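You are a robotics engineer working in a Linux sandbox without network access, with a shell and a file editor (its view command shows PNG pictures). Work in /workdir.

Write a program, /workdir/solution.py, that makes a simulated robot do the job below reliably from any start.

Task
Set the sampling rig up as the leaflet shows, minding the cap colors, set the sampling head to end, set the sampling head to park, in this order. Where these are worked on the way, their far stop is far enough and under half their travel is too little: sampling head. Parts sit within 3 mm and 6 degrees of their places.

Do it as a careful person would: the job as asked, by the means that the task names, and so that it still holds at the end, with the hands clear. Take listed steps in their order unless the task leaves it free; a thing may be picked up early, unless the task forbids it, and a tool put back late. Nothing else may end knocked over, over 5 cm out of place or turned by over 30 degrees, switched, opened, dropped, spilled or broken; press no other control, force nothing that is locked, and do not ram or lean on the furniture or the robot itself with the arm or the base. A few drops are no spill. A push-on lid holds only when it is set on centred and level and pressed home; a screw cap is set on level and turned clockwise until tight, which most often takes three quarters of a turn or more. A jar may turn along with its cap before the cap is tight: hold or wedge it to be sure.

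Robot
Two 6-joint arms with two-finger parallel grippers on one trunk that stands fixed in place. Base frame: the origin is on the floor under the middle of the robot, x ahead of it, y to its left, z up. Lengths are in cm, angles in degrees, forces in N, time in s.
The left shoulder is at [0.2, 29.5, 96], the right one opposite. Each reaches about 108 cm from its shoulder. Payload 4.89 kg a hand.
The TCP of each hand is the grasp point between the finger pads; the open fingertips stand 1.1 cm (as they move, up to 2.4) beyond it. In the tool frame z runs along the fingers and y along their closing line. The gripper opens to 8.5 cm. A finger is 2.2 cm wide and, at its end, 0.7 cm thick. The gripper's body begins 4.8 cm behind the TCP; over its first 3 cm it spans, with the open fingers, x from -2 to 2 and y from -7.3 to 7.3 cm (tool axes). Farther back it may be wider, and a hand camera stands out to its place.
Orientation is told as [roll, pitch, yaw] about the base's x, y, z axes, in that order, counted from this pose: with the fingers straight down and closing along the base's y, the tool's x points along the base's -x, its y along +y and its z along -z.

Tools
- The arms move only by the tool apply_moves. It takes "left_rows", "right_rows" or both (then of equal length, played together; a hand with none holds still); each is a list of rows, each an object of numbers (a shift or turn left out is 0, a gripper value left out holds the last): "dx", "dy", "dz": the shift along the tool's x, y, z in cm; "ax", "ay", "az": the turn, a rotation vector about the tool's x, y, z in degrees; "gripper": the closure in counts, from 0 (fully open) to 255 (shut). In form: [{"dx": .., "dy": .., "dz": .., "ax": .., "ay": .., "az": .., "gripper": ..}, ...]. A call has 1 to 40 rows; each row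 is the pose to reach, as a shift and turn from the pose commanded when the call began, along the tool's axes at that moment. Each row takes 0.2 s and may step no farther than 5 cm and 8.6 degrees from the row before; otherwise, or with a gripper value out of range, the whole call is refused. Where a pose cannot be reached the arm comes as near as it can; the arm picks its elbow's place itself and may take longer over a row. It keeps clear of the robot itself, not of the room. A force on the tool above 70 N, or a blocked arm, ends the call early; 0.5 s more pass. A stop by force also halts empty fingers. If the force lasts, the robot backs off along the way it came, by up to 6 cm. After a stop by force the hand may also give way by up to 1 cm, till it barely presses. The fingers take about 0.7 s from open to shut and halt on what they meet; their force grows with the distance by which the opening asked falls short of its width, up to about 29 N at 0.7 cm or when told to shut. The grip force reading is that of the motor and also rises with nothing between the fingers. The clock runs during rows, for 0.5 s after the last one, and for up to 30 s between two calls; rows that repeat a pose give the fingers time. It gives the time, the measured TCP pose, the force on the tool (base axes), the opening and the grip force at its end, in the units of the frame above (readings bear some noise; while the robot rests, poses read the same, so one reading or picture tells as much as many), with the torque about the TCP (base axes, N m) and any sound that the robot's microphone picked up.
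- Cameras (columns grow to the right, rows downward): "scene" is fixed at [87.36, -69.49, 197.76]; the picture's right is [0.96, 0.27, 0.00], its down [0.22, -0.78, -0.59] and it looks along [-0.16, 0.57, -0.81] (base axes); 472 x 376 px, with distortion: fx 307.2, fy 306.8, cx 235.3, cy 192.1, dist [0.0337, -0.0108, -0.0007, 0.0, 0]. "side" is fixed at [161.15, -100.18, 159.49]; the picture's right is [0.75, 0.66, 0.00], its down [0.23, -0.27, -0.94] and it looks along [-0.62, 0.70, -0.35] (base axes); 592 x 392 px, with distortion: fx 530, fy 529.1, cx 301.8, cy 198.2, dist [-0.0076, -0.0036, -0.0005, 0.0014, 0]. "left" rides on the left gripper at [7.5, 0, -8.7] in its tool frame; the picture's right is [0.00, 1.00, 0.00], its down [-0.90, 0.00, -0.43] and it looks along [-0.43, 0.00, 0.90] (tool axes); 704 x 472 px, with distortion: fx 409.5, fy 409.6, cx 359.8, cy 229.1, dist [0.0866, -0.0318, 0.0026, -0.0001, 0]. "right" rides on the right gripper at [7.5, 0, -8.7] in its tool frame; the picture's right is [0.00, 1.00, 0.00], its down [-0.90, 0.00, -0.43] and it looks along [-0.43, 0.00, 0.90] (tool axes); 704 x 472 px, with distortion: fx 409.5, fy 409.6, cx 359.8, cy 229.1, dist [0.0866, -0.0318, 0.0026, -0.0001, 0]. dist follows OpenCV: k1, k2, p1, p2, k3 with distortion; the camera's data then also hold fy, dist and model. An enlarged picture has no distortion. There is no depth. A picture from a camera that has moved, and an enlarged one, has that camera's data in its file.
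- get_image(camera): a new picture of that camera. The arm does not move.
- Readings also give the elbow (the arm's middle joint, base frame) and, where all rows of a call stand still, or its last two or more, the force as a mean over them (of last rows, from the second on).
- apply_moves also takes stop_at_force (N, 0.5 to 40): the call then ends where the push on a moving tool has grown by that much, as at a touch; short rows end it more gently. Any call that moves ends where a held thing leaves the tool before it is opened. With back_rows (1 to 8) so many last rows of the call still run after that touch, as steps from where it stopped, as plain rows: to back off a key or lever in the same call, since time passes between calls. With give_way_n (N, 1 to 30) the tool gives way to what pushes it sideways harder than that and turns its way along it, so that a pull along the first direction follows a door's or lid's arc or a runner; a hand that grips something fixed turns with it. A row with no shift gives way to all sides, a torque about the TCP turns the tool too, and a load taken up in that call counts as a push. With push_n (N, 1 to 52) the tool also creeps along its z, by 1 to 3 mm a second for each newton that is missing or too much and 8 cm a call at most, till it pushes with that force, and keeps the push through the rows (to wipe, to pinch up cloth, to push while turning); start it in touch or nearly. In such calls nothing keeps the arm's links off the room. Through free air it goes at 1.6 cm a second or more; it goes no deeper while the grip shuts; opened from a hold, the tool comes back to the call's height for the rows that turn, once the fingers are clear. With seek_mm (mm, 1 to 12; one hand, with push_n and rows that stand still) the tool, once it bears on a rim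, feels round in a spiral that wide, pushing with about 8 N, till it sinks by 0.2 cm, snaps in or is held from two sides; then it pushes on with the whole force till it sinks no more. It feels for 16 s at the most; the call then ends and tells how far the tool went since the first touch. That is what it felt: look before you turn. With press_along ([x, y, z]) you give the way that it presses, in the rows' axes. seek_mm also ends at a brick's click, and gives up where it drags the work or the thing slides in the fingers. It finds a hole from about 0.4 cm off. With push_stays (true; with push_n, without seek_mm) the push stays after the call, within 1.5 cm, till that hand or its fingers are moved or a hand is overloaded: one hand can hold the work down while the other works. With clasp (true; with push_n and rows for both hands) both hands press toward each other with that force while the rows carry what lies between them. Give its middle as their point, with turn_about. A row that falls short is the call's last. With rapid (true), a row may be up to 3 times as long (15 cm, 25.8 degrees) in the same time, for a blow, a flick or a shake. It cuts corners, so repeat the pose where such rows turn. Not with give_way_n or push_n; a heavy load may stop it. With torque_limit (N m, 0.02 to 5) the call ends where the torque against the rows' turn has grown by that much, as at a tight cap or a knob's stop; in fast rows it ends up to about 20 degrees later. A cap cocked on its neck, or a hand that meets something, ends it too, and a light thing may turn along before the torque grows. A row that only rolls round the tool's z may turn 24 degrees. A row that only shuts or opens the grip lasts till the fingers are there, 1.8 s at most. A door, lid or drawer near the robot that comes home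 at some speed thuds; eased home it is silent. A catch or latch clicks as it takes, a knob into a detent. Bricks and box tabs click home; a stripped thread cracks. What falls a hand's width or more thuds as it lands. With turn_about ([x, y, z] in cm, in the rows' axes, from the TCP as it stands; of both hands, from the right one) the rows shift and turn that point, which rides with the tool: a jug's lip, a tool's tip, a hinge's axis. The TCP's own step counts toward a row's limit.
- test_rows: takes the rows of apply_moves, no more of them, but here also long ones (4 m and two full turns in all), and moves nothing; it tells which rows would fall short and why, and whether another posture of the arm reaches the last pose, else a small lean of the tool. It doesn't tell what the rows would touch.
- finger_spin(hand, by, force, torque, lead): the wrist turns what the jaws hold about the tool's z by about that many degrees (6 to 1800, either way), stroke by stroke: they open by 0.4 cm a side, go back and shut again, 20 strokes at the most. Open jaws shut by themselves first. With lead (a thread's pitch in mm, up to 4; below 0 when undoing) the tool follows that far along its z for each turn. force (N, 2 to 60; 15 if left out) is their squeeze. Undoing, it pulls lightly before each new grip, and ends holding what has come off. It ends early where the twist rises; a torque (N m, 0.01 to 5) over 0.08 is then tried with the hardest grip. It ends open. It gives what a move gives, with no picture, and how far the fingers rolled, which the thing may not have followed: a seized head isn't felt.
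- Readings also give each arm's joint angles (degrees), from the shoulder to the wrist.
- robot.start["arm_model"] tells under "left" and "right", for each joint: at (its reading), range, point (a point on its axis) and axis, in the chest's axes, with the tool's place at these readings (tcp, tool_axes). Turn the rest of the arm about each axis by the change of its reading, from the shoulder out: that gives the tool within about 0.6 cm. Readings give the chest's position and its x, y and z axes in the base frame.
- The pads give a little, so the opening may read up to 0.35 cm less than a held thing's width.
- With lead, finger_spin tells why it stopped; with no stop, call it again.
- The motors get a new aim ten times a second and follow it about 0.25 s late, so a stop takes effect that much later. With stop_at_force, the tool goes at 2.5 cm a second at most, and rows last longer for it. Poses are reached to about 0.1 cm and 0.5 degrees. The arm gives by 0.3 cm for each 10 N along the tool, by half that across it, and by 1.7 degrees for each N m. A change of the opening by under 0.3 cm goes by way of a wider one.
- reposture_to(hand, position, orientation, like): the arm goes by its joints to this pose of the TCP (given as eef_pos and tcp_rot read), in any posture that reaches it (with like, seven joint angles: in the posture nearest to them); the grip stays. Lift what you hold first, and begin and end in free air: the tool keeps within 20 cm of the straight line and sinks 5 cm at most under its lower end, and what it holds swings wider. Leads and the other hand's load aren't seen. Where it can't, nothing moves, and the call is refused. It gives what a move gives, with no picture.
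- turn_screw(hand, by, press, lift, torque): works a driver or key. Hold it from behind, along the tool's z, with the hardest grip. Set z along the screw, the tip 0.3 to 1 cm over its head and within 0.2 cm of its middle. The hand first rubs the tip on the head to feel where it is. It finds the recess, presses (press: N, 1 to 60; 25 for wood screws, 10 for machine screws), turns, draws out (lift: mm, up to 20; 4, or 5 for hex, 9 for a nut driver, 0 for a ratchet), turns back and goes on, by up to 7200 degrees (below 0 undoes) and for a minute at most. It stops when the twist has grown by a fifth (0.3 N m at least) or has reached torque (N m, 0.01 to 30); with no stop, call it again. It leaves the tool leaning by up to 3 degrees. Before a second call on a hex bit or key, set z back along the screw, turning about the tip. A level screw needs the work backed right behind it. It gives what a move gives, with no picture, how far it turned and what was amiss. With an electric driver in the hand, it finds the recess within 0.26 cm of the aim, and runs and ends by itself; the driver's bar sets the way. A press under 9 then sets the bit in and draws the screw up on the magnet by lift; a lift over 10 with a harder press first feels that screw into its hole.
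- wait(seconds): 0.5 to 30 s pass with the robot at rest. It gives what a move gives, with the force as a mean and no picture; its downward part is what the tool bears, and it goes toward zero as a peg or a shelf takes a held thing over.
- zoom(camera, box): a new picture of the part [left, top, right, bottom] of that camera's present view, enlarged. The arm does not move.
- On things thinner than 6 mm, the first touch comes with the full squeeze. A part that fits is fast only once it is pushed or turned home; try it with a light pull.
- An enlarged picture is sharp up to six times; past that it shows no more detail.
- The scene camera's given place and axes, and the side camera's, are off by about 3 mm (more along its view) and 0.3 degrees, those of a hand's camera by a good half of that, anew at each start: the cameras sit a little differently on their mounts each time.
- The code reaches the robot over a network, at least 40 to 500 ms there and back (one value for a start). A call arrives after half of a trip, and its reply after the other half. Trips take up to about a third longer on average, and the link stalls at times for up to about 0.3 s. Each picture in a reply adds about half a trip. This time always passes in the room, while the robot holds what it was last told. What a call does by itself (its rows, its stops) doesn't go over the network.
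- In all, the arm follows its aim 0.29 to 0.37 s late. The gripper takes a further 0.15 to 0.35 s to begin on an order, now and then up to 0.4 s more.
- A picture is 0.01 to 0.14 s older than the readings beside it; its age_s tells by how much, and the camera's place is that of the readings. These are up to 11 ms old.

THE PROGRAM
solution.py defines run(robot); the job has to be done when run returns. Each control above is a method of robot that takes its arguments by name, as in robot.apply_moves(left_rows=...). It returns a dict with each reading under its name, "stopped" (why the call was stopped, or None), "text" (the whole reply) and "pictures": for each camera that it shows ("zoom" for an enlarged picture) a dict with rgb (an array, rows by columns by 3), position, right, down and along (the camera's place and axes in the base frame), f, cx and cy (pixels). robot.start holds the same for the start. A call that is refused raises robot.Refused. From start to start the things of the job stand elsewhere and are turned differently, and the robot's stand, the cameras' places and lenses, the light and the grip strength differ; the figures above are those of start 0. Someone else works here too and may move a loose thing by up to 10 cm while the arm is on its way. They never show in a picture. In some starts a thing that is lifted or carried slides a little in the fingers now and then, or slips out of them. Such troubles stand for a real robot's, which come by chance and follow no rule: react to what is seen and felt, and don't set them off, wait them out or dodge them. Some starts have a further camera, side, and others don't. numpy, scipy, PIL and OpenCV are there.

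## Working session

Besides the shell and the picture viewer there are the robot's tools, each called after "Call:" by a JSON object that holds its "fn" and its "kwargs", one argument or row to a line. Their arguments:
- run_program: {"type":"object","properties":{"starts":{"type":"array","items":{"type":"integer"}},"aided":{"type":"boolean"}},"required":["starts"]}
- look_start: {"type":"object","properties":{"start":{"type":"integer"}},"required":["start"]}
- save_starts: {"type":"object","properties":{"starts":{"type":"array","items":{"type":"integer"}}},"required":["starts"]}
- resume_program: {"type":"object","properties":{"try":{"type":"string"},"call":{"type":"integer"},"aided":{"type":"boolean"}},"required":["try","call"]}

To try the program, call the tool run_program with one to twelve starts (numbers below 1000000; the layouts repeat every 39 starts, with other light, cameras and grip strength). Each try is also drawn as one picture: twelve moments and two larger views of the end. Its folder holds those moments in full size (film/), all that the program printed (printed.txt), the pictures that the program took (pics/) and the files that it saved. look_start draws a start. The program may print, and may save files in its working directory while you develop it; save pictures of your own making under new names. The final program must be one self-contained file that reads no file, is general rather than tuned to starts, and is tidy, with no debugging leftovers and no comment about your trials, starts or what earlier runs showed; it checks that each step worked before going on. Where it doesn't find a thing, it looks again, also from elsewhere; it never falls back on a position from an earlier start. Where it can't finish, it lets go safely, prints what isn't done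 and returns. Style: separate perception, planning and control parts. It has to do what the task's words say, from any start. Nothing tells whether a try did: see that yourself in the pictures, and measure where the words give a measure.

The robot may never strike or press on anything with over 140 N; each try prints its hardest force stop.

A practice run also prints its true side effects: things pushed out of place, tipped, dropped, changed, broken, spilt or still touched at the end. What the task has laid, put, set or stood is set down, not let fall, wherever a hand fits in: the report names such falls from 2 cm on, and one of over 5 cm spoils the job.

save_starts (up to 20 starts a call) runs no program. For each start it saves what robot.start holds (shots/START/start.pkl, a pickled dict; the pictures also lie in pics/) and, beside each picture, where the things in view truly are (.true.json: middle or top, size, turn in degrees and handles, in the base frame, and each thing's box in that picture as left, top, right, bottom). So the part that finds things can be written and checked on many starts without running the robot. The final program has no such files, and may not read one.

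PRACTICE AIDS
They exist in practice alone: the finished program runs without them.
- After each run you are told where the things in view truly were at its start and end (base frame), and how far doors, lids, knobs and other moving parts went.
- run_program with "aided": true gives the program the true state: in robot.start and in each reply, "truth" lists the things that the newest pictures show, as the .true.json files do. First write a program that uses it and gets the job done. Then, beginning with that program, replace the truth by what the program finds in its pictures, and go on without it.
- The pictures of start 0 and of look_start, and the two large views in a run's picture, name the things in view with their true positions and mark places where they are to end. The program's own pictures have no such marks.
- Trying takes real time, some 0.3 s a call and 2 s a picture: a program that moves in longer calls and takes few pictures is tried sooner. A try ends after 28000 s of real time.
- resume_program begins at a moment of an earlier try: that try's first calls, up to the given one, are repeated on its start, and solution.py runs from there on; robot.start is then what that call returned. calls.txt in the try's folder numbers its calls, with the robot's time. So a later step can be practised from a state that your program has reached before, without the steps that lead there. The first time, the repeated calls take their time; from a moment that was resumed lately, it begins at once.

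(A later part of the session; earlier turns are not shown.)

View /workdir/v/a.png

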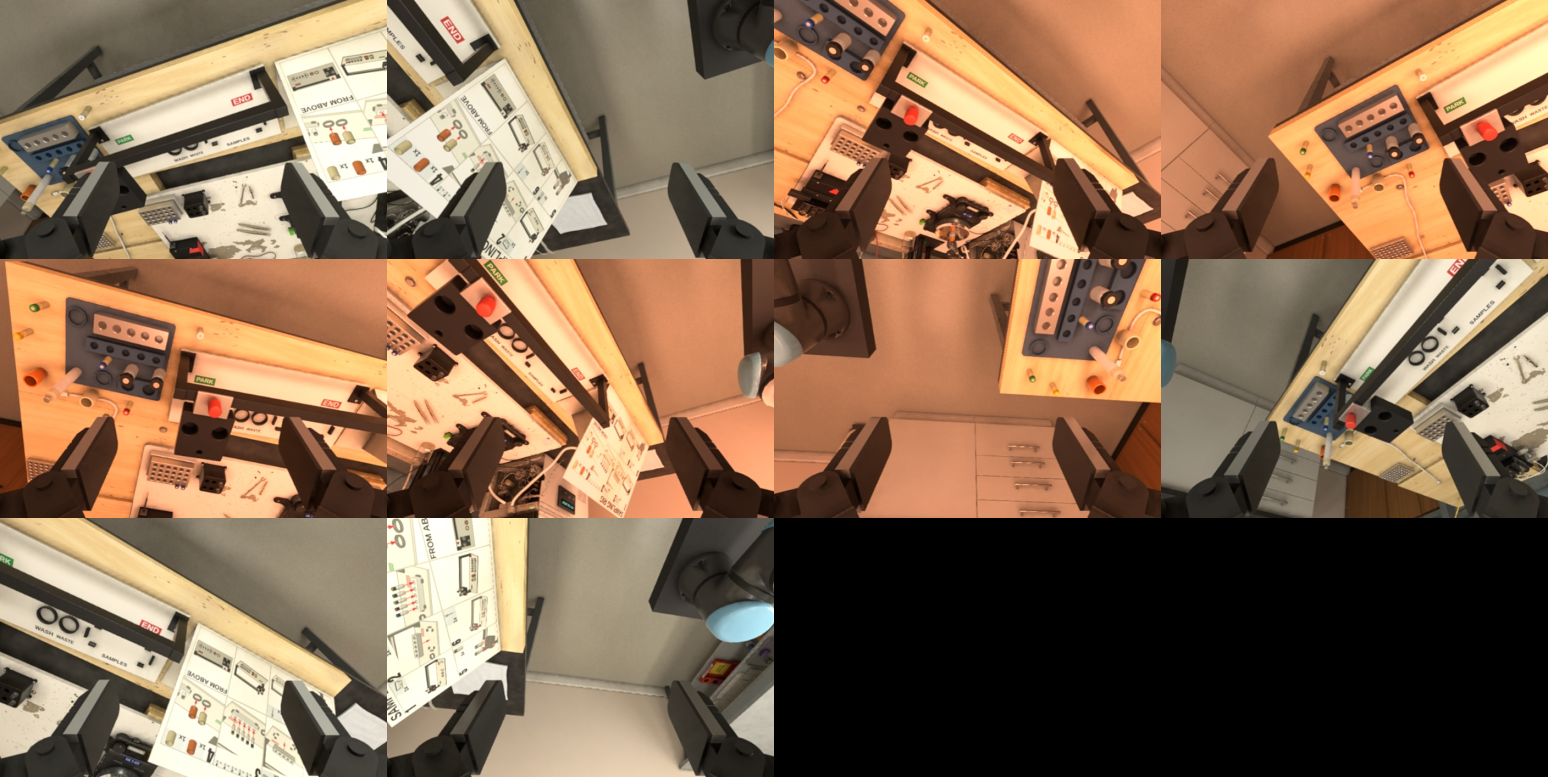

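```bash
cd /workdir; ls; wc -l src/*.py; cat src/c_views.py; cat dev/r1.py
```

```text
data
dev
pics
runs
shots
solution.py
src
start0
v
   181 src/a_geometry.py
   221 src/b_shapes.py
   136 src/c_views.py
   225 src/d_rig.py
   346 src/e_parts.py
   219 src/f_routes.py
   417 src/g_moves.py
   211 src/h_arm.py
   275 src/i_scout.py
   203 src/j_handler.py
   121 src/k_job.py
   605 src/z_weights.py
  3160 total
from b_shapes import *  # build: drop

# =====================================================================================
# Perception: pictures, and fitting solids to their outlines
# =====================================================================================


class View:
    """An undistorted picture with the pose of its camera (x right, y down, z along)."""

    def __init__(self, picture, camera, gap=FULL_GAP):
        self.camera = camera
        self.f, self.centre = float(picture["f"]), np.array([picture["cx"], picture["cy"]], float) - 0.5
        self.rgb = np.ascontiguousarray(picture["rgb"])
        if np.any(picture.get("dist", 0)):
            def matrix(fx, fy):
                return np.array([[fx, 0, self.centre[0]], [0, fy, self.centre[1]], [0, 0, 1]])
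            dist, lens = np.array(picture["dist"], float), matrix(self.f, picture.get("fy", self.f))
            self.f *= max(1.0, 1.0 + dist[0] + dist[1])
            maps = cv2.initUndistortRectifyMap(lens, dist, None, matrix(self.f, self.f), self.rgb.shape[1::-1], cv2.CV_32FC1)
            self.rgb = cv2.remap(self.rgb, *maps, cv2.INTER_CUBIC, borderMode=cv2.BORDER_REPLICATE)
        axes = np.stack([picture["right"], picture["down"], picture["along"]], axis=1)
        self.reported = pose(picture["position"], Rotation.from_matrix(axes).as_matrix())
        self.T = self.reported
        self.size = np.array(self.rgb.shape[1::-1])
        self.gap = gap

    @property
    def eye(self):
        return self.T[:3, 3]

    def project(self, points, T=None):
        T = self.T if T is None else T
        local = (np.asarray(points, float) - T[:3, 3]) @ T[:3, :3]
        return self.centre + self.f * local[..., :2] / np.maximum(local[..., 2:], 0.5)

    def rays(self, uv):
        xy = (np.asarray(uv, float) - self.centre) / self.f
        return unit(np.concatenate([xy, np.ones_like(xy[..., :1])], axis=-1) @ self.T[:3, :3].T)

    def scale_at(self, point):
        """Pixels to the cm."""
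        return self.f / max(dot(point - self.eye, self.T[:3, 2]), 0.5)

    def inside(self, uv, margin=2):
        return np.all((uv >= margin) & (uv <= self.size - 1 - margin), axis=-1)

    @cached_property
    def fingers(self):
        """The pixels that the hand's own fingers cover."""
        mask = np.zeros(self.rgb.shape[:2], np.uint8)
        balls = finger_balls(self.gap)
        balls = balls[balls[:, 2] > -6.5]
        surface = (balls[:, None, :3] + balls[:, None, 3:] * np.vstack([np.eye(3), -np.eye(3)])).reshape(2, -1, 3)
        for finger in self.project(apply(self.reported @ inverse(CAMERA_MOUNT), surface)):
            cv2.fillConvexPoly(mask, cv2.convexHull(np.round(finger).astype(np.int32)), 1)
        return mask > 0

    def rectified(self, T, x, y):
        """The picture laid on the plane z = 0 of pose T, on the grid x (rows) by y (columns), and where it is seen."""
        grid = np.stack(np.broadcast_arrays(x[:, None], y[None, :], 0.0), axis=-1)
        uv = self.project(grid @ T[:3, :3].T + T[:3, 3]).astype(np.float32)
        return cv2.remap(self.rgb, uv[..., 0], uv[..., 1], cv2.INTER_LINEAR), self.inside(uv)


def sample(image, uv):
    uv = np.asarray(uv, float)
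    return ndimage.map_coordinates(image, [uv[..., 1], uv[..., 0]], order=1, mode="nearest")


def pick(image, uv):
    column, row = np.moveaxis(np.clip(np.round(uv), 0, np.array(image.shape[1::-1]) - 1).astype(int), -1, 0)
    return image[row, column]


def outline(view, corners, T, spacing=2.5):
    """Points (in the solid's own axes) along the outline of a convex solid, and their outward normals in the picture."""
    uv = view.project(apply(T, corners))
    order = cv2.convexHull(uv.astype(np.float32), clockwise=False, returnPoints=False)[:, 0]
    order = np.append(order, order[0])
    steps = np.diff(uv[order], axis=0)
    run = np.concatenate([[0.0], np.cumsum(np.linalg.norm(steps, axis=1))])
    at = (np.arange(np.clip(int(run[-1] / spacing), 8, 160)) + 0.5)
    at *= run[-1] / len(at)
    side = np.clip(np.searchsorted(run, at) - 1, 0, len(steps) - 1)
    share = ((at - run[side]) / np.maximum(np.diff(run)[side], 1e-9))[:, None]
    points = corners[order[side]] * (1 - share) + corners[order[side + 1]] * share
    return points, unit(steps[side][:, ::-1] * [1, -1])


def find_edges(image, uv, normals, reach):
    """Where the image falls most steeply going outward: the offset (pixels) and the height of that step."""
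    along = np.arange(-np.ceil(reach) - 2, np.ceil(reach) + 2.1, 0.5)
    profile = sample(image, uv[:, None] + along[:, None] * normals[:, None])
    fall = -ndimage.gaussian_filter1d(profile, 1.6, axis=1, order=1)
    nearness = np.exp(-0.5 * (along / (1.5 * reach)) ** 2)
    best = 4 + np.argmax((fall * nearness)[:, 4:-4], axis=1)
    rows = np.arange(len(uv))
    before, peak, after = (fall[rows, best + k] for k in (-1, 0, 1))
    fraction = np.clip(0.5 * (before - after) / np.minimum(before - 2 * peak + after, -1e-9), -1, 1)
    return along[best] + 0.5 * fraction, profile[rows, best - 4] - profile[rows, best + 4]


@dataclass
class Marks:
    """Outline points of a solid, with the lines in one picture on which they were found."""
    view: View
    points: np.ndarray
    normals: np.ndarray
    found: np.ndarray
    sought: int

    def misfit(self, T, camera=None):
        return dot(self.view.project(apply(T, self.points), camera) - self.found, self.normals)


def mark_edges(view, image, points, normals, T, reach, least_step):
    uv = view.project(apply(T, points))
    offset, step = find_edges(image, uv, normals, reach)
    seen = view.inside(uv, reach + 2)
    keep = seen & (step > least_step)
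    return Marks(view, points[keep], normals[keep], (uv + offset[:, None] * normals)[keep], int(seen.sum()))


def robust_solve(misfit, count, prior, width=1.0):
    """Least squares that sets outliers aside. prior(x) gives further residuals that are always believed."""
    x = np.zeros(count)
    for _ in range(6):
        r, p = misfit(x), prior(x)
        columns = [x + 1e-3 * e for e in np.eye(count)]
        J = np.stack([misfit(c) - r for c in columns], axis=1) / 1e-3
        P = np.stack([prior(c) - p for c in columns], axis=1) / 1e-3
        w = 1 / (1 + (r / width) ** 2)
        information = J.T @ (w[:, None] * J) + P.T @ P + 1e-6 * np.eye(count)
        x = x - np.linalg.solve(information, J.T @ (w * r) + P.T @ p)
    return x, information
from lg import *
import json
def saved(run,cams=('left','right'),lo=1,hi=999):
    out=[]
    for f in sorted(glob.glob(f'/workdir/runs/{run}/pics/*.json')):
        n,cam=os.path.basename(f)[:-5].split('_')[:2]
        if cam in cams and lo<=int(n)<=hi:
            p=json.load(open(f)); p['rgb']=cv2.imread(f[:-4]+'png')[...,::-1]; out.append(View(p,cam))
    return out
if __name__=='__main__':
    V=saved('023_start1184'); sheet([v.rgb for v in V],4,scale=.55)
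    for k in (4,10):
        s=find_stage(V[:k]); print(k,s is not None and (s[:3,3],azimuth_of(s[:3,0])))
        if s is not None: print(find_board(V[:k],s))
```

```bash
cd /workdir; cat src/d_rig.py
```

```text
from c_views import *  # build: drop

# =====================================================================================
# Perception: the stage, its head, the parts board and the leaflet
# =====================================================================================

MAP_STEP = 0.25
MAP_X, MAP_Y = np.arange(10, 115, MAP_STEP), np.arange(-95, 115, MAP_STEP)


def tints(rgb):
    """How red, green and blue each pixel is, whatever its brightness."""
    r, g, b = np.moveaxis(rgb.astype(np.float32), -1, 0)
    total = r + g + b + 30
    return (r - np.maximum(g, b)) / total, (g - np.maximum(r, b)) / total, (b - r) / total


def on_map(layer, points):
    return sample(layer, (points[..., 1::-1] - [MAP_Y[0], MAP_X[0]]) / MAP_STEP)


def map_peaks(layer, count, apart, least):
    peaks = np.argwhere((layer == ndimage.maximum_filter(layer, int(apart / MAP_STEP))) & (layer > least))
    peaks = peaks[np.argsort(-layer[tuple(peaks.T)])[:count]]
    return np.column_stack([MAP_X[peaks[:, 0]], MAP_Y[peaks[:, 1]], np.zeros(len(peaks))])


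def level_step(T, step):
    """The pose shifted by step[:3] and turned about the vertical by step[3]."""
    return nudged(T, [*step[:3], 0, 0, step[3]])


def stage_features():
    """The corners of each dark thing on the white plate. The stops are bevelled toward the block."""
    labels = [np.array([(x + a * LABEL_HALF[0], y + b * LABEL_HALF[1], 0) for a in (-1, 1) for b in (-1, 1)])
              for x, y in LABELS.values()]
    stops = []
    for stop in STOPS:
        corners = stop.corners()
        thin = int(np.argmin(stop.half[:2]))
        outward = np.eye(3)[thin] * np.sign(stop.T[thin, 3] - BLOCK_SEAT[thin])
        bevelled = (dot(corners - stop.T[:3, 3], outward) < 0) & (corners[:, 2] > 0.1)
        stops.append(np.vstack([corners[~bevelled], corners[bevelled] + 0.25 * outward, corners[bevelled] - 0.25 * UP]))
    return labels + [ring.corners() for ring in RINGS] + stops


def stage_maps(views):
    """Plan views of the bench: the best evidence from any picture for red, green, dark marks and bare white."""
    maps = np.zeros((4, len(MAP_X), len(MAP_Y)), np.float32)
    for view in views:
        plan, seen = view.rectified(pose((BENCH_HEIGHT + PLATE_HEIGHT) * UP), MAP_X, MAP_Y)
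        red, green, blue = tints(cv2.GaussianBlur(plan, (0, 0), 2.0))
        light = plan.min(axis=-1).astype(np.float32)
        ground = cv2.morphologyEx(light, cv2.MORPH_CLOSE, np.ones((9, 9)))
        white = np.clip(ground / np.percentile(light[seen], 97) * 3 - 1.2, 0, 1) if seen.any() else 0 * light
        dark = 1 - light / (ground + 1)
        bare = white * np.clip(1 - 5 * cv2.blur(dark, (5, 5)), 0, 1) * np.clip(2 - np.abs(blue) / 0.06, 0, 1)
        maps = np.maximum(maps, seen * np.clip([red / 0.2, green / 0.08, 1.6 * dark * white, bare], 0, 1.5))
    return maps


def find_stage(views):
    """The stage's pose, guessed from its labels, rings and stops and then fitted; None if it is not seen."""
    red, green, dark, bare = stage_maps(views)
    marks = np.vstack([circle(1.85, 0, seat, 12) for seat in CUP_SEATS.values()] + [[s.T[:3, 3]] * 3 for s in STOPS])
    blank = np.vstack([lattice([-0.2, 6.5], np.arange(-20, 21, 4.0), [0]), lattice([-4], [-16, -12, -8, 10, 14, 18], [0])])
    turns = turn(np.arange(0, 360, 1.0)[:, None] * UP)
    guesses = []
    for label, layer in (("end", red), ("park", green)):
        for spot in map_peaks(cv2.GaussianBlur(layer, (0, 0), 3.0), 40, 3.0, 0.3):
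            T = pose(spot - turns @ [*LABELS[label], 0] + (BENCH_HEIGHT + PLATE_HEIGHT) * UP, turns)
            score = 2 * on_map(dark, apply(T, marks)).mean(axis=-1) + 2 * on_map(bare, apply(T, blank[:, :3])).mean(axis=-1)
            for name, tint in (("end", red), ("park", green)):
                spots = apply(T, np.array([[*LABELS[name], 0]]) + np.outer([-1.6, 0, 1.6, -4.5, 4.5], [0, 1, 0]))
                values = np.minimum(on_map(tint, spots), 1)
                score += values[:, :3].mean(axis=-1) - 0.5 * values[:, 3:].mean(axis=-1)
            guesses.append((score.max(), T[np.argmax(score)]))
    fits = [fit_stage(views, T, (1.0, 0.6, 0.35)) for _, T in sorted(guesses, key=lambda g: -g[0])[:3]]
    best = max(fits, key=lambda fit: fit.features, default=None)
    return best.T if best and best.features >= 6 else None


@dataclass
class StageFit:
    T: np.ndarray
    features: int
    mounts: dict


def fit_stage(views, T, reaches, mounts=None):
    """Fits the stage to the edges of its features. With mounts, the hand cameras' mounting errors are fitted too."""
    features, sides = stage_features(), list(mounts or {})
    images = [-view.rgb.min(axis=-1).astype(np.float32) / np.percentile(view.rgb, 90) for view in views]
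    errors = np.array([mounts[side] for side in sides]).reshape(-1, 6)

    def cameras(change):
        offsets = {side: nudged(np.eye(4), error) for side, error in zip(sides, errors + change.reshape(-1, 6))}
        return {id(view): view.reported @ offsets[view.camera] if view.camera in offsets else view.T for view in views}

    def misfit(x):
        moved, placed = level_step(T, x), cameras(x[5:])
        return np.concatenate([m.misfit(moved, placed[id(m.view)]) for m in marks]) + x[4]

    def prior(x):
        height = T[2, 3] + x[2] - BENCH_HEIGHT - PLATE_HEIGHT
        return np.concatenate([x[:5] * [0.5, 0.5, 0.5, 0.5, 10], [5 * height], 20 * (errors.ravel() + x[5:])])

    for reach in reaches:
        marks = []
        for view, image in zip(views, images):
            for corners in features:
                if view.inside(view.project(apply(T, corners)), 6).all():
                    pixels = max(2.0, reach * view.scale_at(apply(T, corners[0])))
                    found = mark_edges(view, image, *outline(view, corners, T, 3.0), T, pixels, 0.2)
                    if len(found.points) > 0.6 * found.sought:
                        marks.append(found)
        if not marks:
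            return StageFit(T, 0, mounts)
        x, _ = robust_solve(misfit, 5 + errors.size, prior, max(0.7, 2 * reach))
        placed = cameras(x[5:])
        for view in views:
            view.T = placed[id(view)]
        T, errors = level_step(T, x), errors + x[5:].reshape(-1, 6)
    matched = sum(np.sum(np.abs(m.misfit(T)) < 1.0) > 0.6 * m.sought for m in marks)
    return StageFit(T, int(matched), dict(zip(sides, errors)))


def find_board(views, stage):
    """The pose of the blue parts board; None if it is not seen."""
    total, count = np.zeros((2, len(MAP_X), len(MAP_Y)), np.float32)
    for view in views:
        plan, seen = view.rectified(pose((BENCH_HEIGHT + 0.6) * UP), MAP_X, MAP_Y)
        total += seen * np.clip(tints(plan)[2] / 0.1, -1, 1)
        count += seen
    blue = cv2.GaussianBlur(total / np.maximum(count, 1), (0, 0), 2.0)
    rim = [outline_of_box(BOARD.half[:2] + grow) for grow in (-1.0, 1.0)]
    guesses = []
    for spot in map_peaks(cv2.blur(blue, (72, 72)), 6, 12.0, 0.1):
        shifts = lattice(*[np.arange(-6, 6.1, 0.5)] * 2, [BENCH_HEIGHT])[:, :3]
        T = pose(spot + shifts[:, None], turn(np.arange(0, 180, 2.0)[:, None] * UP)).reshape(-1, 4, 4)
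        score = on_map(blue, apply(T, rim[0])).mean(axis=-1) - on_map(blue, apply(T, rim[1])).mean(axis=-1)
        guesses.append((score.max(), T[np.argmax(score)]))
    score, T = max(guesses, key=lambda g: g[0], default=(0, None))
    if score < 0.7:
        return None
    if apply(inverse(T), stage[:3, 3])[1] < 0:
        T = level_step(T, [0, 0, 0, 180])
    return fit_board(views, shifted(T, (stage[2, 3] - PLATE_HEIGHT - T[2, 3]) * UP), (0.9, 0.5, 0.3))


def outline_of_box(half, count=8):
    along = np.linspace(-0.9, 0.9, count)
    return np.array([(*(np.array(p) * half), 0) for s in (-1, 1) for t in along for p in ((s, t), (t, s))])


def fit_board(views, T, reaches):
    images = [tints(view.rgb)[2] for view in views]
    for reach in reaches:
        marks = [mark_edges(view, image, *outline(view, BOARD.corners(), T, 4.0), T,
                            max(2.0, reach * view.scale_at(T[:3, 3])), 0.12) for view, image in zip(views, images)]
        x, _ = robust_solve(lambda x: np.concatenate([m.misfit(level_step(T, [*x[:2], 0, x[2]])) for m in marks]),
                            3, lambda x: x)
        T = level_step(T, [*x[:2], 0, x[2]])
    return T


def fit_head(views, stage):
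    """How far the head is from PARK, by its red knob; None if the knob is not seen."""
    images = [np.clip(tints(view.rgb)[0] / 0.25, 0, 1) for view in views]

    def head(travel):
        return stage @ pose([0, HEAD_PARK, HEAD_HEIGHT]) @ pose(np.multiply.outer(travel, [0, -1, 0]))

    travels = np.arange(-1, HEAD_TRAVEL + 1, 0.1)
    probes = apply(head(travels), circle(0.7, 3.2, KNOB.T[:2, 3], 8))
    redness = sum((sample(image, view.project(probes)) * view.inside(view.project(probes))).mean(axis=1)
                  for view, image in zip(views, images))
    travel = travels[np.argmax(ndimage.gaussian_filter1d(redness, 3))]
    for reach in (0.5, 0.25):
        marks = [mark_edges(view, image, *outline(view, KNOB.corners(), head(travel)), head(travel),
                            reach * view.scale_at(head(travel)[:3, 3]), 0.4) for view, image in zip(views, images)]
        if sum(len(m.points) for m in marks) < max(0.5 * sum(m.sought for m in marks), 20):
            return None
        travel += robust_solve(lambda x: np.concatenate([m.misfit(head(travel + x[0])) + x[1] for m in marks]),
                               2, lambda x: x)[0][0]
    return travel


@dataclass
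class Panel:
    """A leaflet panel in which a row of red arrows leads coloured things to their places, PARK side first.

    pitch: from one arrow to the next (down, right); rise: from an arrowhead up to its thing's colour.
    """
    middle: tuple
    pitch: tuple
    rise: float
    colours: dict


VIAL_PANEL = Panel((19.0, -5.0, 0.0), (0.21, 1.17), 2.7, {
    "red": (0.09, -0.05, -0.04), "yellow": (0.07, 0.02, -0.09), "green": (-0.04, 0.05, -0.01),
    "blue": (-0.05, -0.03, 0.08), "white": (0.0, 0.0, 0.0)})
CUP_PANEL = Panel((19.0, -14.5, 0.0), (0.36, 2.12), 1.8, {"cream": (0.04, 0.02, -0.06), "orange": (0.2, -0.04, -0.16)})


def read_panel(view, leaflet, panel):
    """The colours of a panel's things from left to right; None if they cannot be made out."""
    step, names = 0.04, list(panel.colours)
    page, _ = view.rectified(leaflet, panel.middle[0] - np.arange(-7, 6, step), panel.middle[1] - np.arange(-7, 7, step))
    page = page / np.percentile(page.reshape(-1, 3), 85, axis=0).astype(np.float32)
    red = cv2.GaussianBlur(page[..., 0] - 3 * page[..., 1] + 2 * page[..., 1:].min(axis=-1), (0, 0), 0.12 / step)
    red -= cv2.blur(red, (int(1.1 / step), 1))
    matches = []
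    for size, slant in itertools.product(np.arange(0.82, 1.19, 0.03), (-0.06, 0, 0.06)):
        offsets = np.outer(np.arange(len(names)), np.add(panel.pitch, [slant, 0])) * size / step
        arrows = np.min([np.roll(red, -np.round(offset).astype(int), axis=(0, 1)) for offset in offsets], axis=0)
        first = np.unravel_index(np.argmax(arrows), arrows.shape)
        matches.append((arrows.max(), first + offsets - [size * panel.rise / step, 0]))
    strength, things = max(matches, key=lambda match: match[0])
    ink = cv2.blur(page * np.maximum(1 - page.min(axis=-1, keepdims=True), 0) ** 3, (int(0.4 / step),) * 2)
    shades = pick(ink, things[:, ::-1])
    shades = shades / (shades.sum(axis=1, keepdims=True) + 1e-9) - 1 / 3
    likest = np.linalg.norm(shades[:, None] - np.array(list(panel.colours.values())), axis=-1).argmin(axis=1)
    return [names[k] for k in likest] if strength > 0.1 and len(set(likest)) == len(names) else None
```

```bash
cd /workdir; cat src/e_parts.py
```

```text
from d_rig import *  # build: drop
from z_weights import WEIGHTS  # build: drop

# =====================================================================================
# Perception: the loose parts
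# =====================================================================================

LAYERS = [("down", 3, 16), ("conv", 16, 16), ("down", 16, 32), ("conv", 32, 32), ("down", 32, 32), ("conv", 32, 32),
          ("down", 32, 32), ("conv", 32, 32), ("conv", 32, 32), ("up", 32, 32), ("conv", 32, 32), ("up", 32, 32),
          ("conv", 32, 32), ("up", 32, 16), ("conv", 16, 32), ("out", 32, len(CLASSES))]
OPENINGS = ("mouth", "well")
LARGEST_SCALE = 27.0
PAD_MIDDLE = np.array([0.0, 0.0, 1.5])


@cache
def network():
    """Matrix and bias of each layer. WEIGHTS holds, for each, the columns' scales, the bias and the rounded matrix."""
    data, at, layers = lzma.decompress(base64.b85decode("".join(WEIGHTS.split()))), 0, []
    for kind, inputs, outputs in LAYERS:
        rows, columns = inputs * {"down": 4, "conv": 9}.get(kind, 1), outputs * (4 if kind == "up" else 1)
        scale, bias = np.frombuffer(data, np.float16, 2 * columns, at).astype(np.float32).reshape(2, columns)
        layers.append((np.frombuffer(data, np.int8, rows * columns, at + 4 * columns).reshape(rows, columns) * scale, bias))
        at += (4 + rows) * columns
    return layers


def classify(rgb, white):
    """The probability of each class at every second pixel, by a small U-shaped convolutional network."""
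    height, width = rgb.shape[:2]
    x = np.pad((np.sqrt(rgb / np.float32(white)) - 0.7) * 4, ((0, -height % 16), (0, -width % 16), (0, 0)), mode="edge")
    skips = []
    for (kind, inputs, outputs), (matrix, bias) in zip(LAYERS, network()):
        h, w = x.shape[:2]
        if kind == "down":
            skips.append(x)
            x = np.maximum(x.reshape(h // 2, 2, w // 2, -1).swapaxes(1, 2).reshape(h // 2, w // 2, -1) @ matrix + bias, 0)
        elif kind == "conv":
            padded = np.pad(x, ((1, 1), (1, 1), (0, 0)))
            rows = np.concatenate([padded[:, k:k + w] for k in range(3)], axis=-1)
            total = sum(rows[k:k + h] @ part for k, part in enumerate(np.split(matrix, 3)))
            x = np.maximum(total + bias + (x if inputs == outputs else 0), 0)
        elif kind == "up":
            x = (x @ matrix + bias).reshape(h, w, 2, -1).swapaxes(1, 2).reshape(2 * h, 2 * w, -1) + skips.pop()
        else:
            x = x @ matrix + bias
    x = np.exp(x - x.max(axis=-1, keepdims=True))[:height // 2, :width // 2]
    return x / x.sum(axis=-1, keepdims=True)


def label(view, focus):
    """Adds the class maps to a view, working at a size that suits things as far away as the focus."""
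    size = 2 * np.round(view.size / 2 * min(1.0, LARGEST_SCALE / view.scale_at(focus))).astype(int)
    chances = classify(cv2.resize(view.rgb, tuple(size), interpolation=cv2.INTER_AREA), np.percentile(view.rgb, 85) + 10)
    view.labels = np.round(255 * np.moveaxis(chances, -1, 0)).astype(np.uint8)
    return view


def class_map(view, names):
    total = view.labels[[CLASSES.index(name) for name in set(names)]].sum(axis=0, dtype=np.float32) / 255
    return cv2.resize(total, tuple(view.size), interpolation=cv2.INTER_LINEAR)


def in_sight(view, points, solids, slack=0.3):
    """Which points lie in the picture, hidden neither by the hand's fingers nor by the solids."""
    uv = view.project(points)
    seen = view.inside(uv) & ~pick(view.fingers, uv) & ((points - view.eye) @ view.T[:3, 2] > 1)
    rays, lengths = unit(points - view.eye), np.linalg.norm(points - view.eye, axis=-1)
    middle = points.reshape(-1, 3).mean(axis=0)
    spread, toward = np.linalg.norm(points - middle, axis=-1).max(), unit(middle - view.eye)
    for solid in solids:
        if np.linalg.norm(np.cross(solid.T[:3, 3] - view.eye, toward)) < spread + np.linalg.norm(solid.half):
            seen &= solid.entry(view.eye, rays) > lengths - slack
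    return seen


def shows_well(view, point):
    """Whether a place is seen near enough, from high enough and not at the picture's edge."""
    return view.scale_at(point) > 11.5 and angle_between(view.eye - point, UP) < 65 and view.inside(view.project(point), 40)


@dataclass(eq=False)
class Part:
    """A loose part, with the name of the seat that it is in, and the views that showed it where it now is.

    faint: it was once thought gone and then found in the same place, so a passing glance is not enough to doubt it.
    """
    kind: Kind
    T: np.ndarray
    seat: str = None
    views: list = field(default_factory=list)
    faint: bool = False

    @property
    def middle(self):
        return apply(self.T, self.kind.middle)

    def solids(self):
        return [section.carried(self.T, "part") for section in self.kind.sections if section.name not in OPENINGS]


def compare(kind, T, view, occluders, by_area=False):
    """How well a part at T matches a view (0 to 1), and the area (sq cm) and the share of it that are in sight.

    Unless by_area is set, small sections such as a cap count for more than their share of the picture.
    """
    sections, middle = [section.carried(T) for section in kind.sections if section.name != "needle"], apply(T, kind.middle)
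    scale = view.scale_at(middle)
    if scale > view.f / 6 or not view.inside(view.project(middle), -6 * scale):
        return 0.0, 0.0, 0.0
    uv = view.project(np.vstack([section.corners() for section in sections]))
    step = max(1.0, 0.08 * kind.width * scale)
    low, high = np.maximum(uv.min(axis=0), -view.size), np.minimum(uv.max(axis=0), 2 * view.size)
    grid = np.stack(np.meshgrid(*[np.arange(a, b, step) for a, b in zip(low, high)]), axis=-1).reshape(-1, 2)
    rays = view.rays(grid)
    entries = np.stack([section.entry(view.eye, rays) for section in sections])
    hit = np.isfinite(entries.min(axis=0))
    seen = hit.any() and in_sight(view, view.eye + rays[hit] * entries.min(axis=0)[hit, None], occluders, 0.1)
    if not np.any(seen):
        return 0.0, 0.0, 0.0
    classes = np.array([CLASSES.index(section.name) for section in sections])[entries.argmin(axis=0)[hit][seen]]
    chances = pick(np.moveaxis(view.labels, 0, -1), (grid[hit][seen] + 0.5) * view.labels.shape[2] / view.size[0] - 0.5) / 255
    present, counts = np.unique(classes, return_counts=True)
    match = np.average([chances[classes == c, c].mean() for c in present], weights=counts if by_area else np.sqrt(counts))
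    return float(match), seen.sum() * (step / scale) ** 2, seen.mean()


def agreement(kind, T, views, occluders):
    """The match over the views that show enough of the part, and how many do.

    From some sides the block mirrors what is around it, so only its best two views count.
    """
    matches = [match for match, area, _ in (compare(kind, T, view, occluders) for view in views) if area > 0.4 * kind.width**2]
    counted = sorted(matches)[-2:] if kind.name == "block" else matches
    return (float(np.mean(counted)) if matches else 0.0), len(matches)


def openness(kind, T, views, occluders):
    """How strongly the views show a mouth (> 0) or a closed end (< 0) where a cup at T has its mouth."""
    disc, total = apply(T, circle(0.75, kind.height, count=8)), 0.0
    for view in views:
        facing = max(dot(unit(view.eye - disc.mean(axis=0)), T[:3, 2]), 0.0)
        chances = sample(class_map(view, ["mouth"]), view.project(disc))
        total += facing**3 * np.mean((chances - 0.35) * in_sight(view, disc, occluders))
    return total


def end_for_end(kind, T):
    return T @ pose(kind.height * UP, turn([180, 0, 0]))


def right_way_round(kind, T, before, views, occluders):
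    """A cup's pose with its mouth at the end that shows one; if neither does, at the end where it was before."""
    same, turned = sorted((T, end_for_end(kind, T)), key=lambda T: -dot(T[:3, 2], before[:3, 2]))
    return turned if openness(kind, turned, views, occluders) > openness(kind, same, views, occluders) + 0.04 else same


def part_marks(kind, T, view, occluders, reach):
    """The outlines of a part's sections as found in the class maps of one view."""
    marks, openings = [], [section.name for section in kind.sections if section.name in OPENINGS]
    bodies = [section for section in kind.sections if section.name not in OPENINGS]
    pixels = max(2.5, reach * view.scale_at(apply(T, kind.middle)))
    for section in kind.sections:
        if section.name in OPENINGS and dot(unit(view.eye - apply(T, section.T[:3, 3])), T[:3, 2]) < 0.3:
            continue
        points, normals = outline(view, section.corners(), T, 3.0)
        others = [body.carried(T) for body in bodies if body is not section and section.name not in OPENINGS]
        inward = apply(T, points + 0.08 * unit(section.T[:3, 3] - points))
        keep = in_sight(view, apply(T, points), occluders) & in_sight(view, inward, others, 0.15)
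        if keep.sum() > 2:
            image = class_map(view, [section.name] + openings)
            marks.append(mark_edges(view, image, points[keep], normals[keep], T, pixels, 0.3))
    return marks


def fit_part(kind, T, views, occluders, reaches, stiffness=None):
    """Fits a part's pose to its outlines. stiffness(T) gives residuals that hold the pose to what is known of it."""
    centre, spin = pose(kind.middle), 100.0 if kind.sections[0].round else 0.1
    for reach in reaches:
        marks = [m for view in views for m in part_marks(kind, T, view, occluders, reach) if len(m.points)]
        if not marks:
            break

        def moved(x):
            return nudged(T @ centre, x) @ inverse(centre)

        def misfit(x):
            at = moved(x)
            return np.concatenate([m.misfit(at) for m in marks])

        def prior(x):
            return np.concatenate([x * [1, 1, 1, 0.1, 0.1, spin], stiffness(moved(x)) if stiffness else []])

        T = moved(robust_solve(misfit, 6, prior, max(1.0, 6 * reach))[0])
    return T


def standing_on(level):
    """A stiffness that keeps a part upright with its foot at this height."""
    return lambda T: 3000 * np.array([T[0, 2], T[1, 2], 0.2 * (T[2, 3] - level)])


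def lying_on(level, kind):
    """A stiffness that keeps a part on its side, resting at this height."""
    return lambda T: 3000 * np.array([T[2, 2], 0.2 * (apply(T, kind.middle)[2] - level - kind.sections[0].half[0])])


def held_like(expected, tool):
    """A stiffness that lets a held part sink and pivot between the pads, and hardly do anything else."""
    def stiffness(T):
        motion = inverse(tool) @ T @ inverse(expected) @ tool
        shift, up = apply(motion, PAD_MIDDLE) - PAD_MIDDLE, tool[2, :3]
        return np.concatenate([80 * shift - 55 * dot(shift, up) * up, turn_of(motion[:3, :3]) * [20, 2.5, 20]])
    return stiffness


def fit_held(kind, expected, tool, view):
    """The pose of a held part from the picture of the hand that holds it: as expected, unless it has plainly shifted."""
    ends = np.outer([0, kind.height], UP)

    def evidence(T):
        match, area, _ = compare(kind, T, view, [], by_area=True)
        departure = np.linalg.norm(apply(T, ends) - apply(expected, ends), axis=1).mean()
        return (match - 0.36) * area * view.scale_at(apply(T, kind.middle)) ** 2 / (1 + 0.08 * min(departure, 2.0))

    def refined(T):
        return fit_part(kind, T, [view], [], (0.4, 0.25, 0.2), held_like(T, tool))

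    best = refined(expected)
    if compare(kind, best, view, [])[0] < 0.8:
        pads = tool @ pose(PAD_MIDDLE)
        slips = [nudged(pads, [x, 0, z, 0, pivot, 0]) @ inverse(pads) @ expected
                 for x in (-1, -0.5, 0, 0.5, 1) for z in (-0.6, 0, 0.6, 1.2) for pivot in (-45, -30, -18, -8, 0, 8, 18, 30, 45)]
        other = max(map(refined, sorted(slips, key=evidence)[-4:]), key=evidence)
        best = other if evidence(other) > 1.2 * max(evidence(best), 0) else best
    seen_to_move = np.linalg.norm(np.cross(apply(best, ends) - apply(expected, ends), unit(apply(expected, ends) - view.eye)), axis=1)
    plain = compare(kind, best, view, [])[0] > 0.62 and evidence(best) > 1.1 * max(evidence(expected), 0)
    return best if plain and seen_to_move.max() > 0.22 else expected


class Ballot:
    """A grid of points in a box, on which views vote for the classes that they show there."""

    def __init__(self, views, region, shut_out):
        self.views, self.shape = views, np.ceil(region.half / 0.2).astype(int)
        cells = (np.indices(self.shape).reshape(3, -1).T + 0.5) / self.shape
        self.points = apply(region.T, (2 * cells - 1) * region.half)
        allowed = np.all([solid.distance(self.points) > 0 for solid in shut_out], axis=0)
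        self.sights, self.count = [], np.zeros(len(self.points), np.float32)
        for view in views:
            uv = view.project(self.points)
            seen = np.flatnonzero(allowed & view.inside(uv) & ~pick(view.fingers, uv))
            self.sights.append((seen, np.round(uv[seen]).astype(np.int16)))
            self.count[seen] += 1

    def spots(self, name, apart, count):
        """The likeliest places of a class, best first."""
        total = np.zeros_like(self.count)
        for view, (seen, uv) in zip(self.views, self.sights):
            total[seen] += class_map(view, [name])[uv[:, 1], uv[:, 0]]
        score = np.where(total > 1.2, total / (self.count + 0.5), 0).reshape(self.shape) ** 2
        score = ndimage.gaussian_filter(score, apart / 1.6, mode="constant")
        peaks = np.flatnonzero((score == ndimage.maximum_filter(score, 2 * int(apart / 0.8) + 1)) & (score > 0.02))
        return self.points[peaks[np.argsort(-score.ravel()[peaks])[:count]]]


def attitudes(kind):
    """Orientations in which to try a part first."""
    if kind.name == "block":
        leans = turn([[0, 0, 0], [12, 0, 0], [-12, 0, 0], [0, 14, 0], [0, -14, 0]])
        return (turn(np.arange(0, 180, 4.0)[:, None] * UP)[:, None] @ leans).reshape(-1, 3, 3)
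    tilts = range(15, 181, 15) if kind.name != "syringe" else (15, 60, 75, 90)
    return turn([[0, 0, 0]] + [tilt * heading(azimuth) for tilt in tilts
                               for azimuth in np.linspace(0, 360, int(24 * np.sin(np.radians(tilt))) + 1, endpoint=False)])


def resting_poses(kind, T, level):
    """The ways in which a round part can stand or lie on a level, with its middle or its cap over where T has it."""
    standing = [(R, kind.height / 2) for R in turn([[0, 0, 0], [180, 0, 0]])]
    lying = [(R, kind.width / 2) for R in turn(90 * heading(np.arange(0, 360, 22.5)))]
    return [pose([*(apply(T, anchor) - R @ anchor)[:2], level + height - R[2] @ kind.middle], R)
            for R, height in standing + lying for anchor in (kind.middle, kind.sections[0].T[:3, 3])]


def best_supported(kind, poses, views, occluders):
    """Fits the likeliest few of these poses, and returns the one that explains most of what the views show."""
    def evidence(T):
        return sum((match - 0.45) * area for match, area, _ in (compare(kind, T, view, occluders) for view in views))

    return max((fit_part(kind, T, views, occluders, (0.4, 0.2)) for T in sorted(poses, key=evidence)[-2:]), key=evidence)


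def fit_anew(kind, before, views, occluders, level):
    """A part's pose from a known one and new views, set level if it seems to stand or lie on the given height."""
    T = fit_part(kind, before, views, occluders, (0.4, 0.2))
    if T[2, 2] < 0.9 and kind.name != "block":
        poses = [shifted(T, step * T[:3, 2]) for step in (0, -0.5, 0.5, -1, 1, -1.5, 1.5)]
        T = best_supported(kind, poses + (resting_poses(kind, T, level) if kind.name != "syringe" else []), views, occluders)
    if kind.is_cup:
        T = right_way_round(kind, T, before, views if abs(T[2, 2]) > 0.7 else [], occluders)
    tilt, height = angle_between(T[:3, 2], UP), apply(T, kind.middle)[2] - level
    if min(tilt, 180 - tilt) < 6 and abs(height - kind.height / 2) < 0.17:
        T = fit_part(kind, T, views, occluders, (0.25, 0.2), standing_on(level + kind.height * (tilt > 90)))
    elif abs(tilt - 90) < 3 and abs(height - kind.width / 2) < 0.2 and kind.name not in ("block", "syringe"):
        T = fit_part(kind, T, views, occluders, (0.25, 0.2), lying_on(level, kind))
    return T if kind.name == "block" else frame_along(T[:3, 3], T[:3, 2], before[:3, 0])


def guess_poses(kind, spot, views, floor):
    """The best few poses that put the part's first section (the block: one of its wells) at the spot."""
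    R = attitudes(kind)
    anchors = [section.T[:3, 3] for section in (kind.sections[1:] if kind.name == "block" else kind.sections[:1])]
    T = np.concatenate([pose(spot - R @ anchor, R) for anchor in anchors])
    bodies = [section for section in kind.sections if section.name not in OPENINGS]
    probes = np.vstack([(b.corners()[::4 if b.round else 1] - b.T[:3, 3]) * 0.75 + b.T[:3, 3] for b in bodies])
    holes = np.array([s.T[:3, 3] for s in kind.sections if s.name in OPENINGS]).reshape(-1, 3)
    score = -0.3 * len(views) * np.maximum(floor - 0.3 - apply(T, probes)[..., 2].min(axis=1), 0)
    for view in views:
        score += pick(class_map(view, [s.name for s in kind.sections]), view.project(apply(T, probes))).mean(axis=1)
        if len(holes):
            facing = dot(unit(view.eye - spot), T[:, :3, 2]) > 0.2
            score += 0.5 * facing * (pick(class_map(view, OPENINGS), view.project(apply(T, holes))).mean(axis=1) - 0.3)
    return T[np.argsort(-score)[:3]]


def find_part(kind, ballot, occluders, floor, known, likely):
    """The best match for a part of this kind other than the known ones, the likely poses first; None if none is good."""
    sign, size = ("well", 1.2) if kind.name == "block" else (kind.sections[0].name, min(kind.width, 2.4))
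    best, best_match = None, 0.55
    places = [(apply(T, kind.sections[0].T[:3, 3]), [T]) for T in likely] + [(spot, []) for spot in ballot.spots(sign, size, 5)]
    for spot, poses in places:
        if any(solid.distance(spot) < 0.3 for part in known if part.kind is kind for solid in part.solids()):
            continue
        near = sorted((view for view in ballot.views if view.inside(view.project(spot))), key=lambda v: -v.scale_at(spot))[:6]
        if poses and agreement(kind, poses[0], near, occluders)[0] < 0.25:
            continue
        for T in poses or guess_poses(kind, spot, near, floor):
            T = fit_part(kind, T, near, occluders, (0.3, 0.2) if poses else (0.8, 0.4, 0.25))
            match, count = agreement(kind, T, near, occluders)
            middle = apply(T, kind.middle)
            clear = middle[2] > floor and all(np.linalg.norm(part.middle - middle) > 1.0 for part in known)
            if match > best_match and count >= 2 and clear:
                best, best_match = Part(kind, T, views=near), match
            if best_match > 0.8:
                return best
    return best
```

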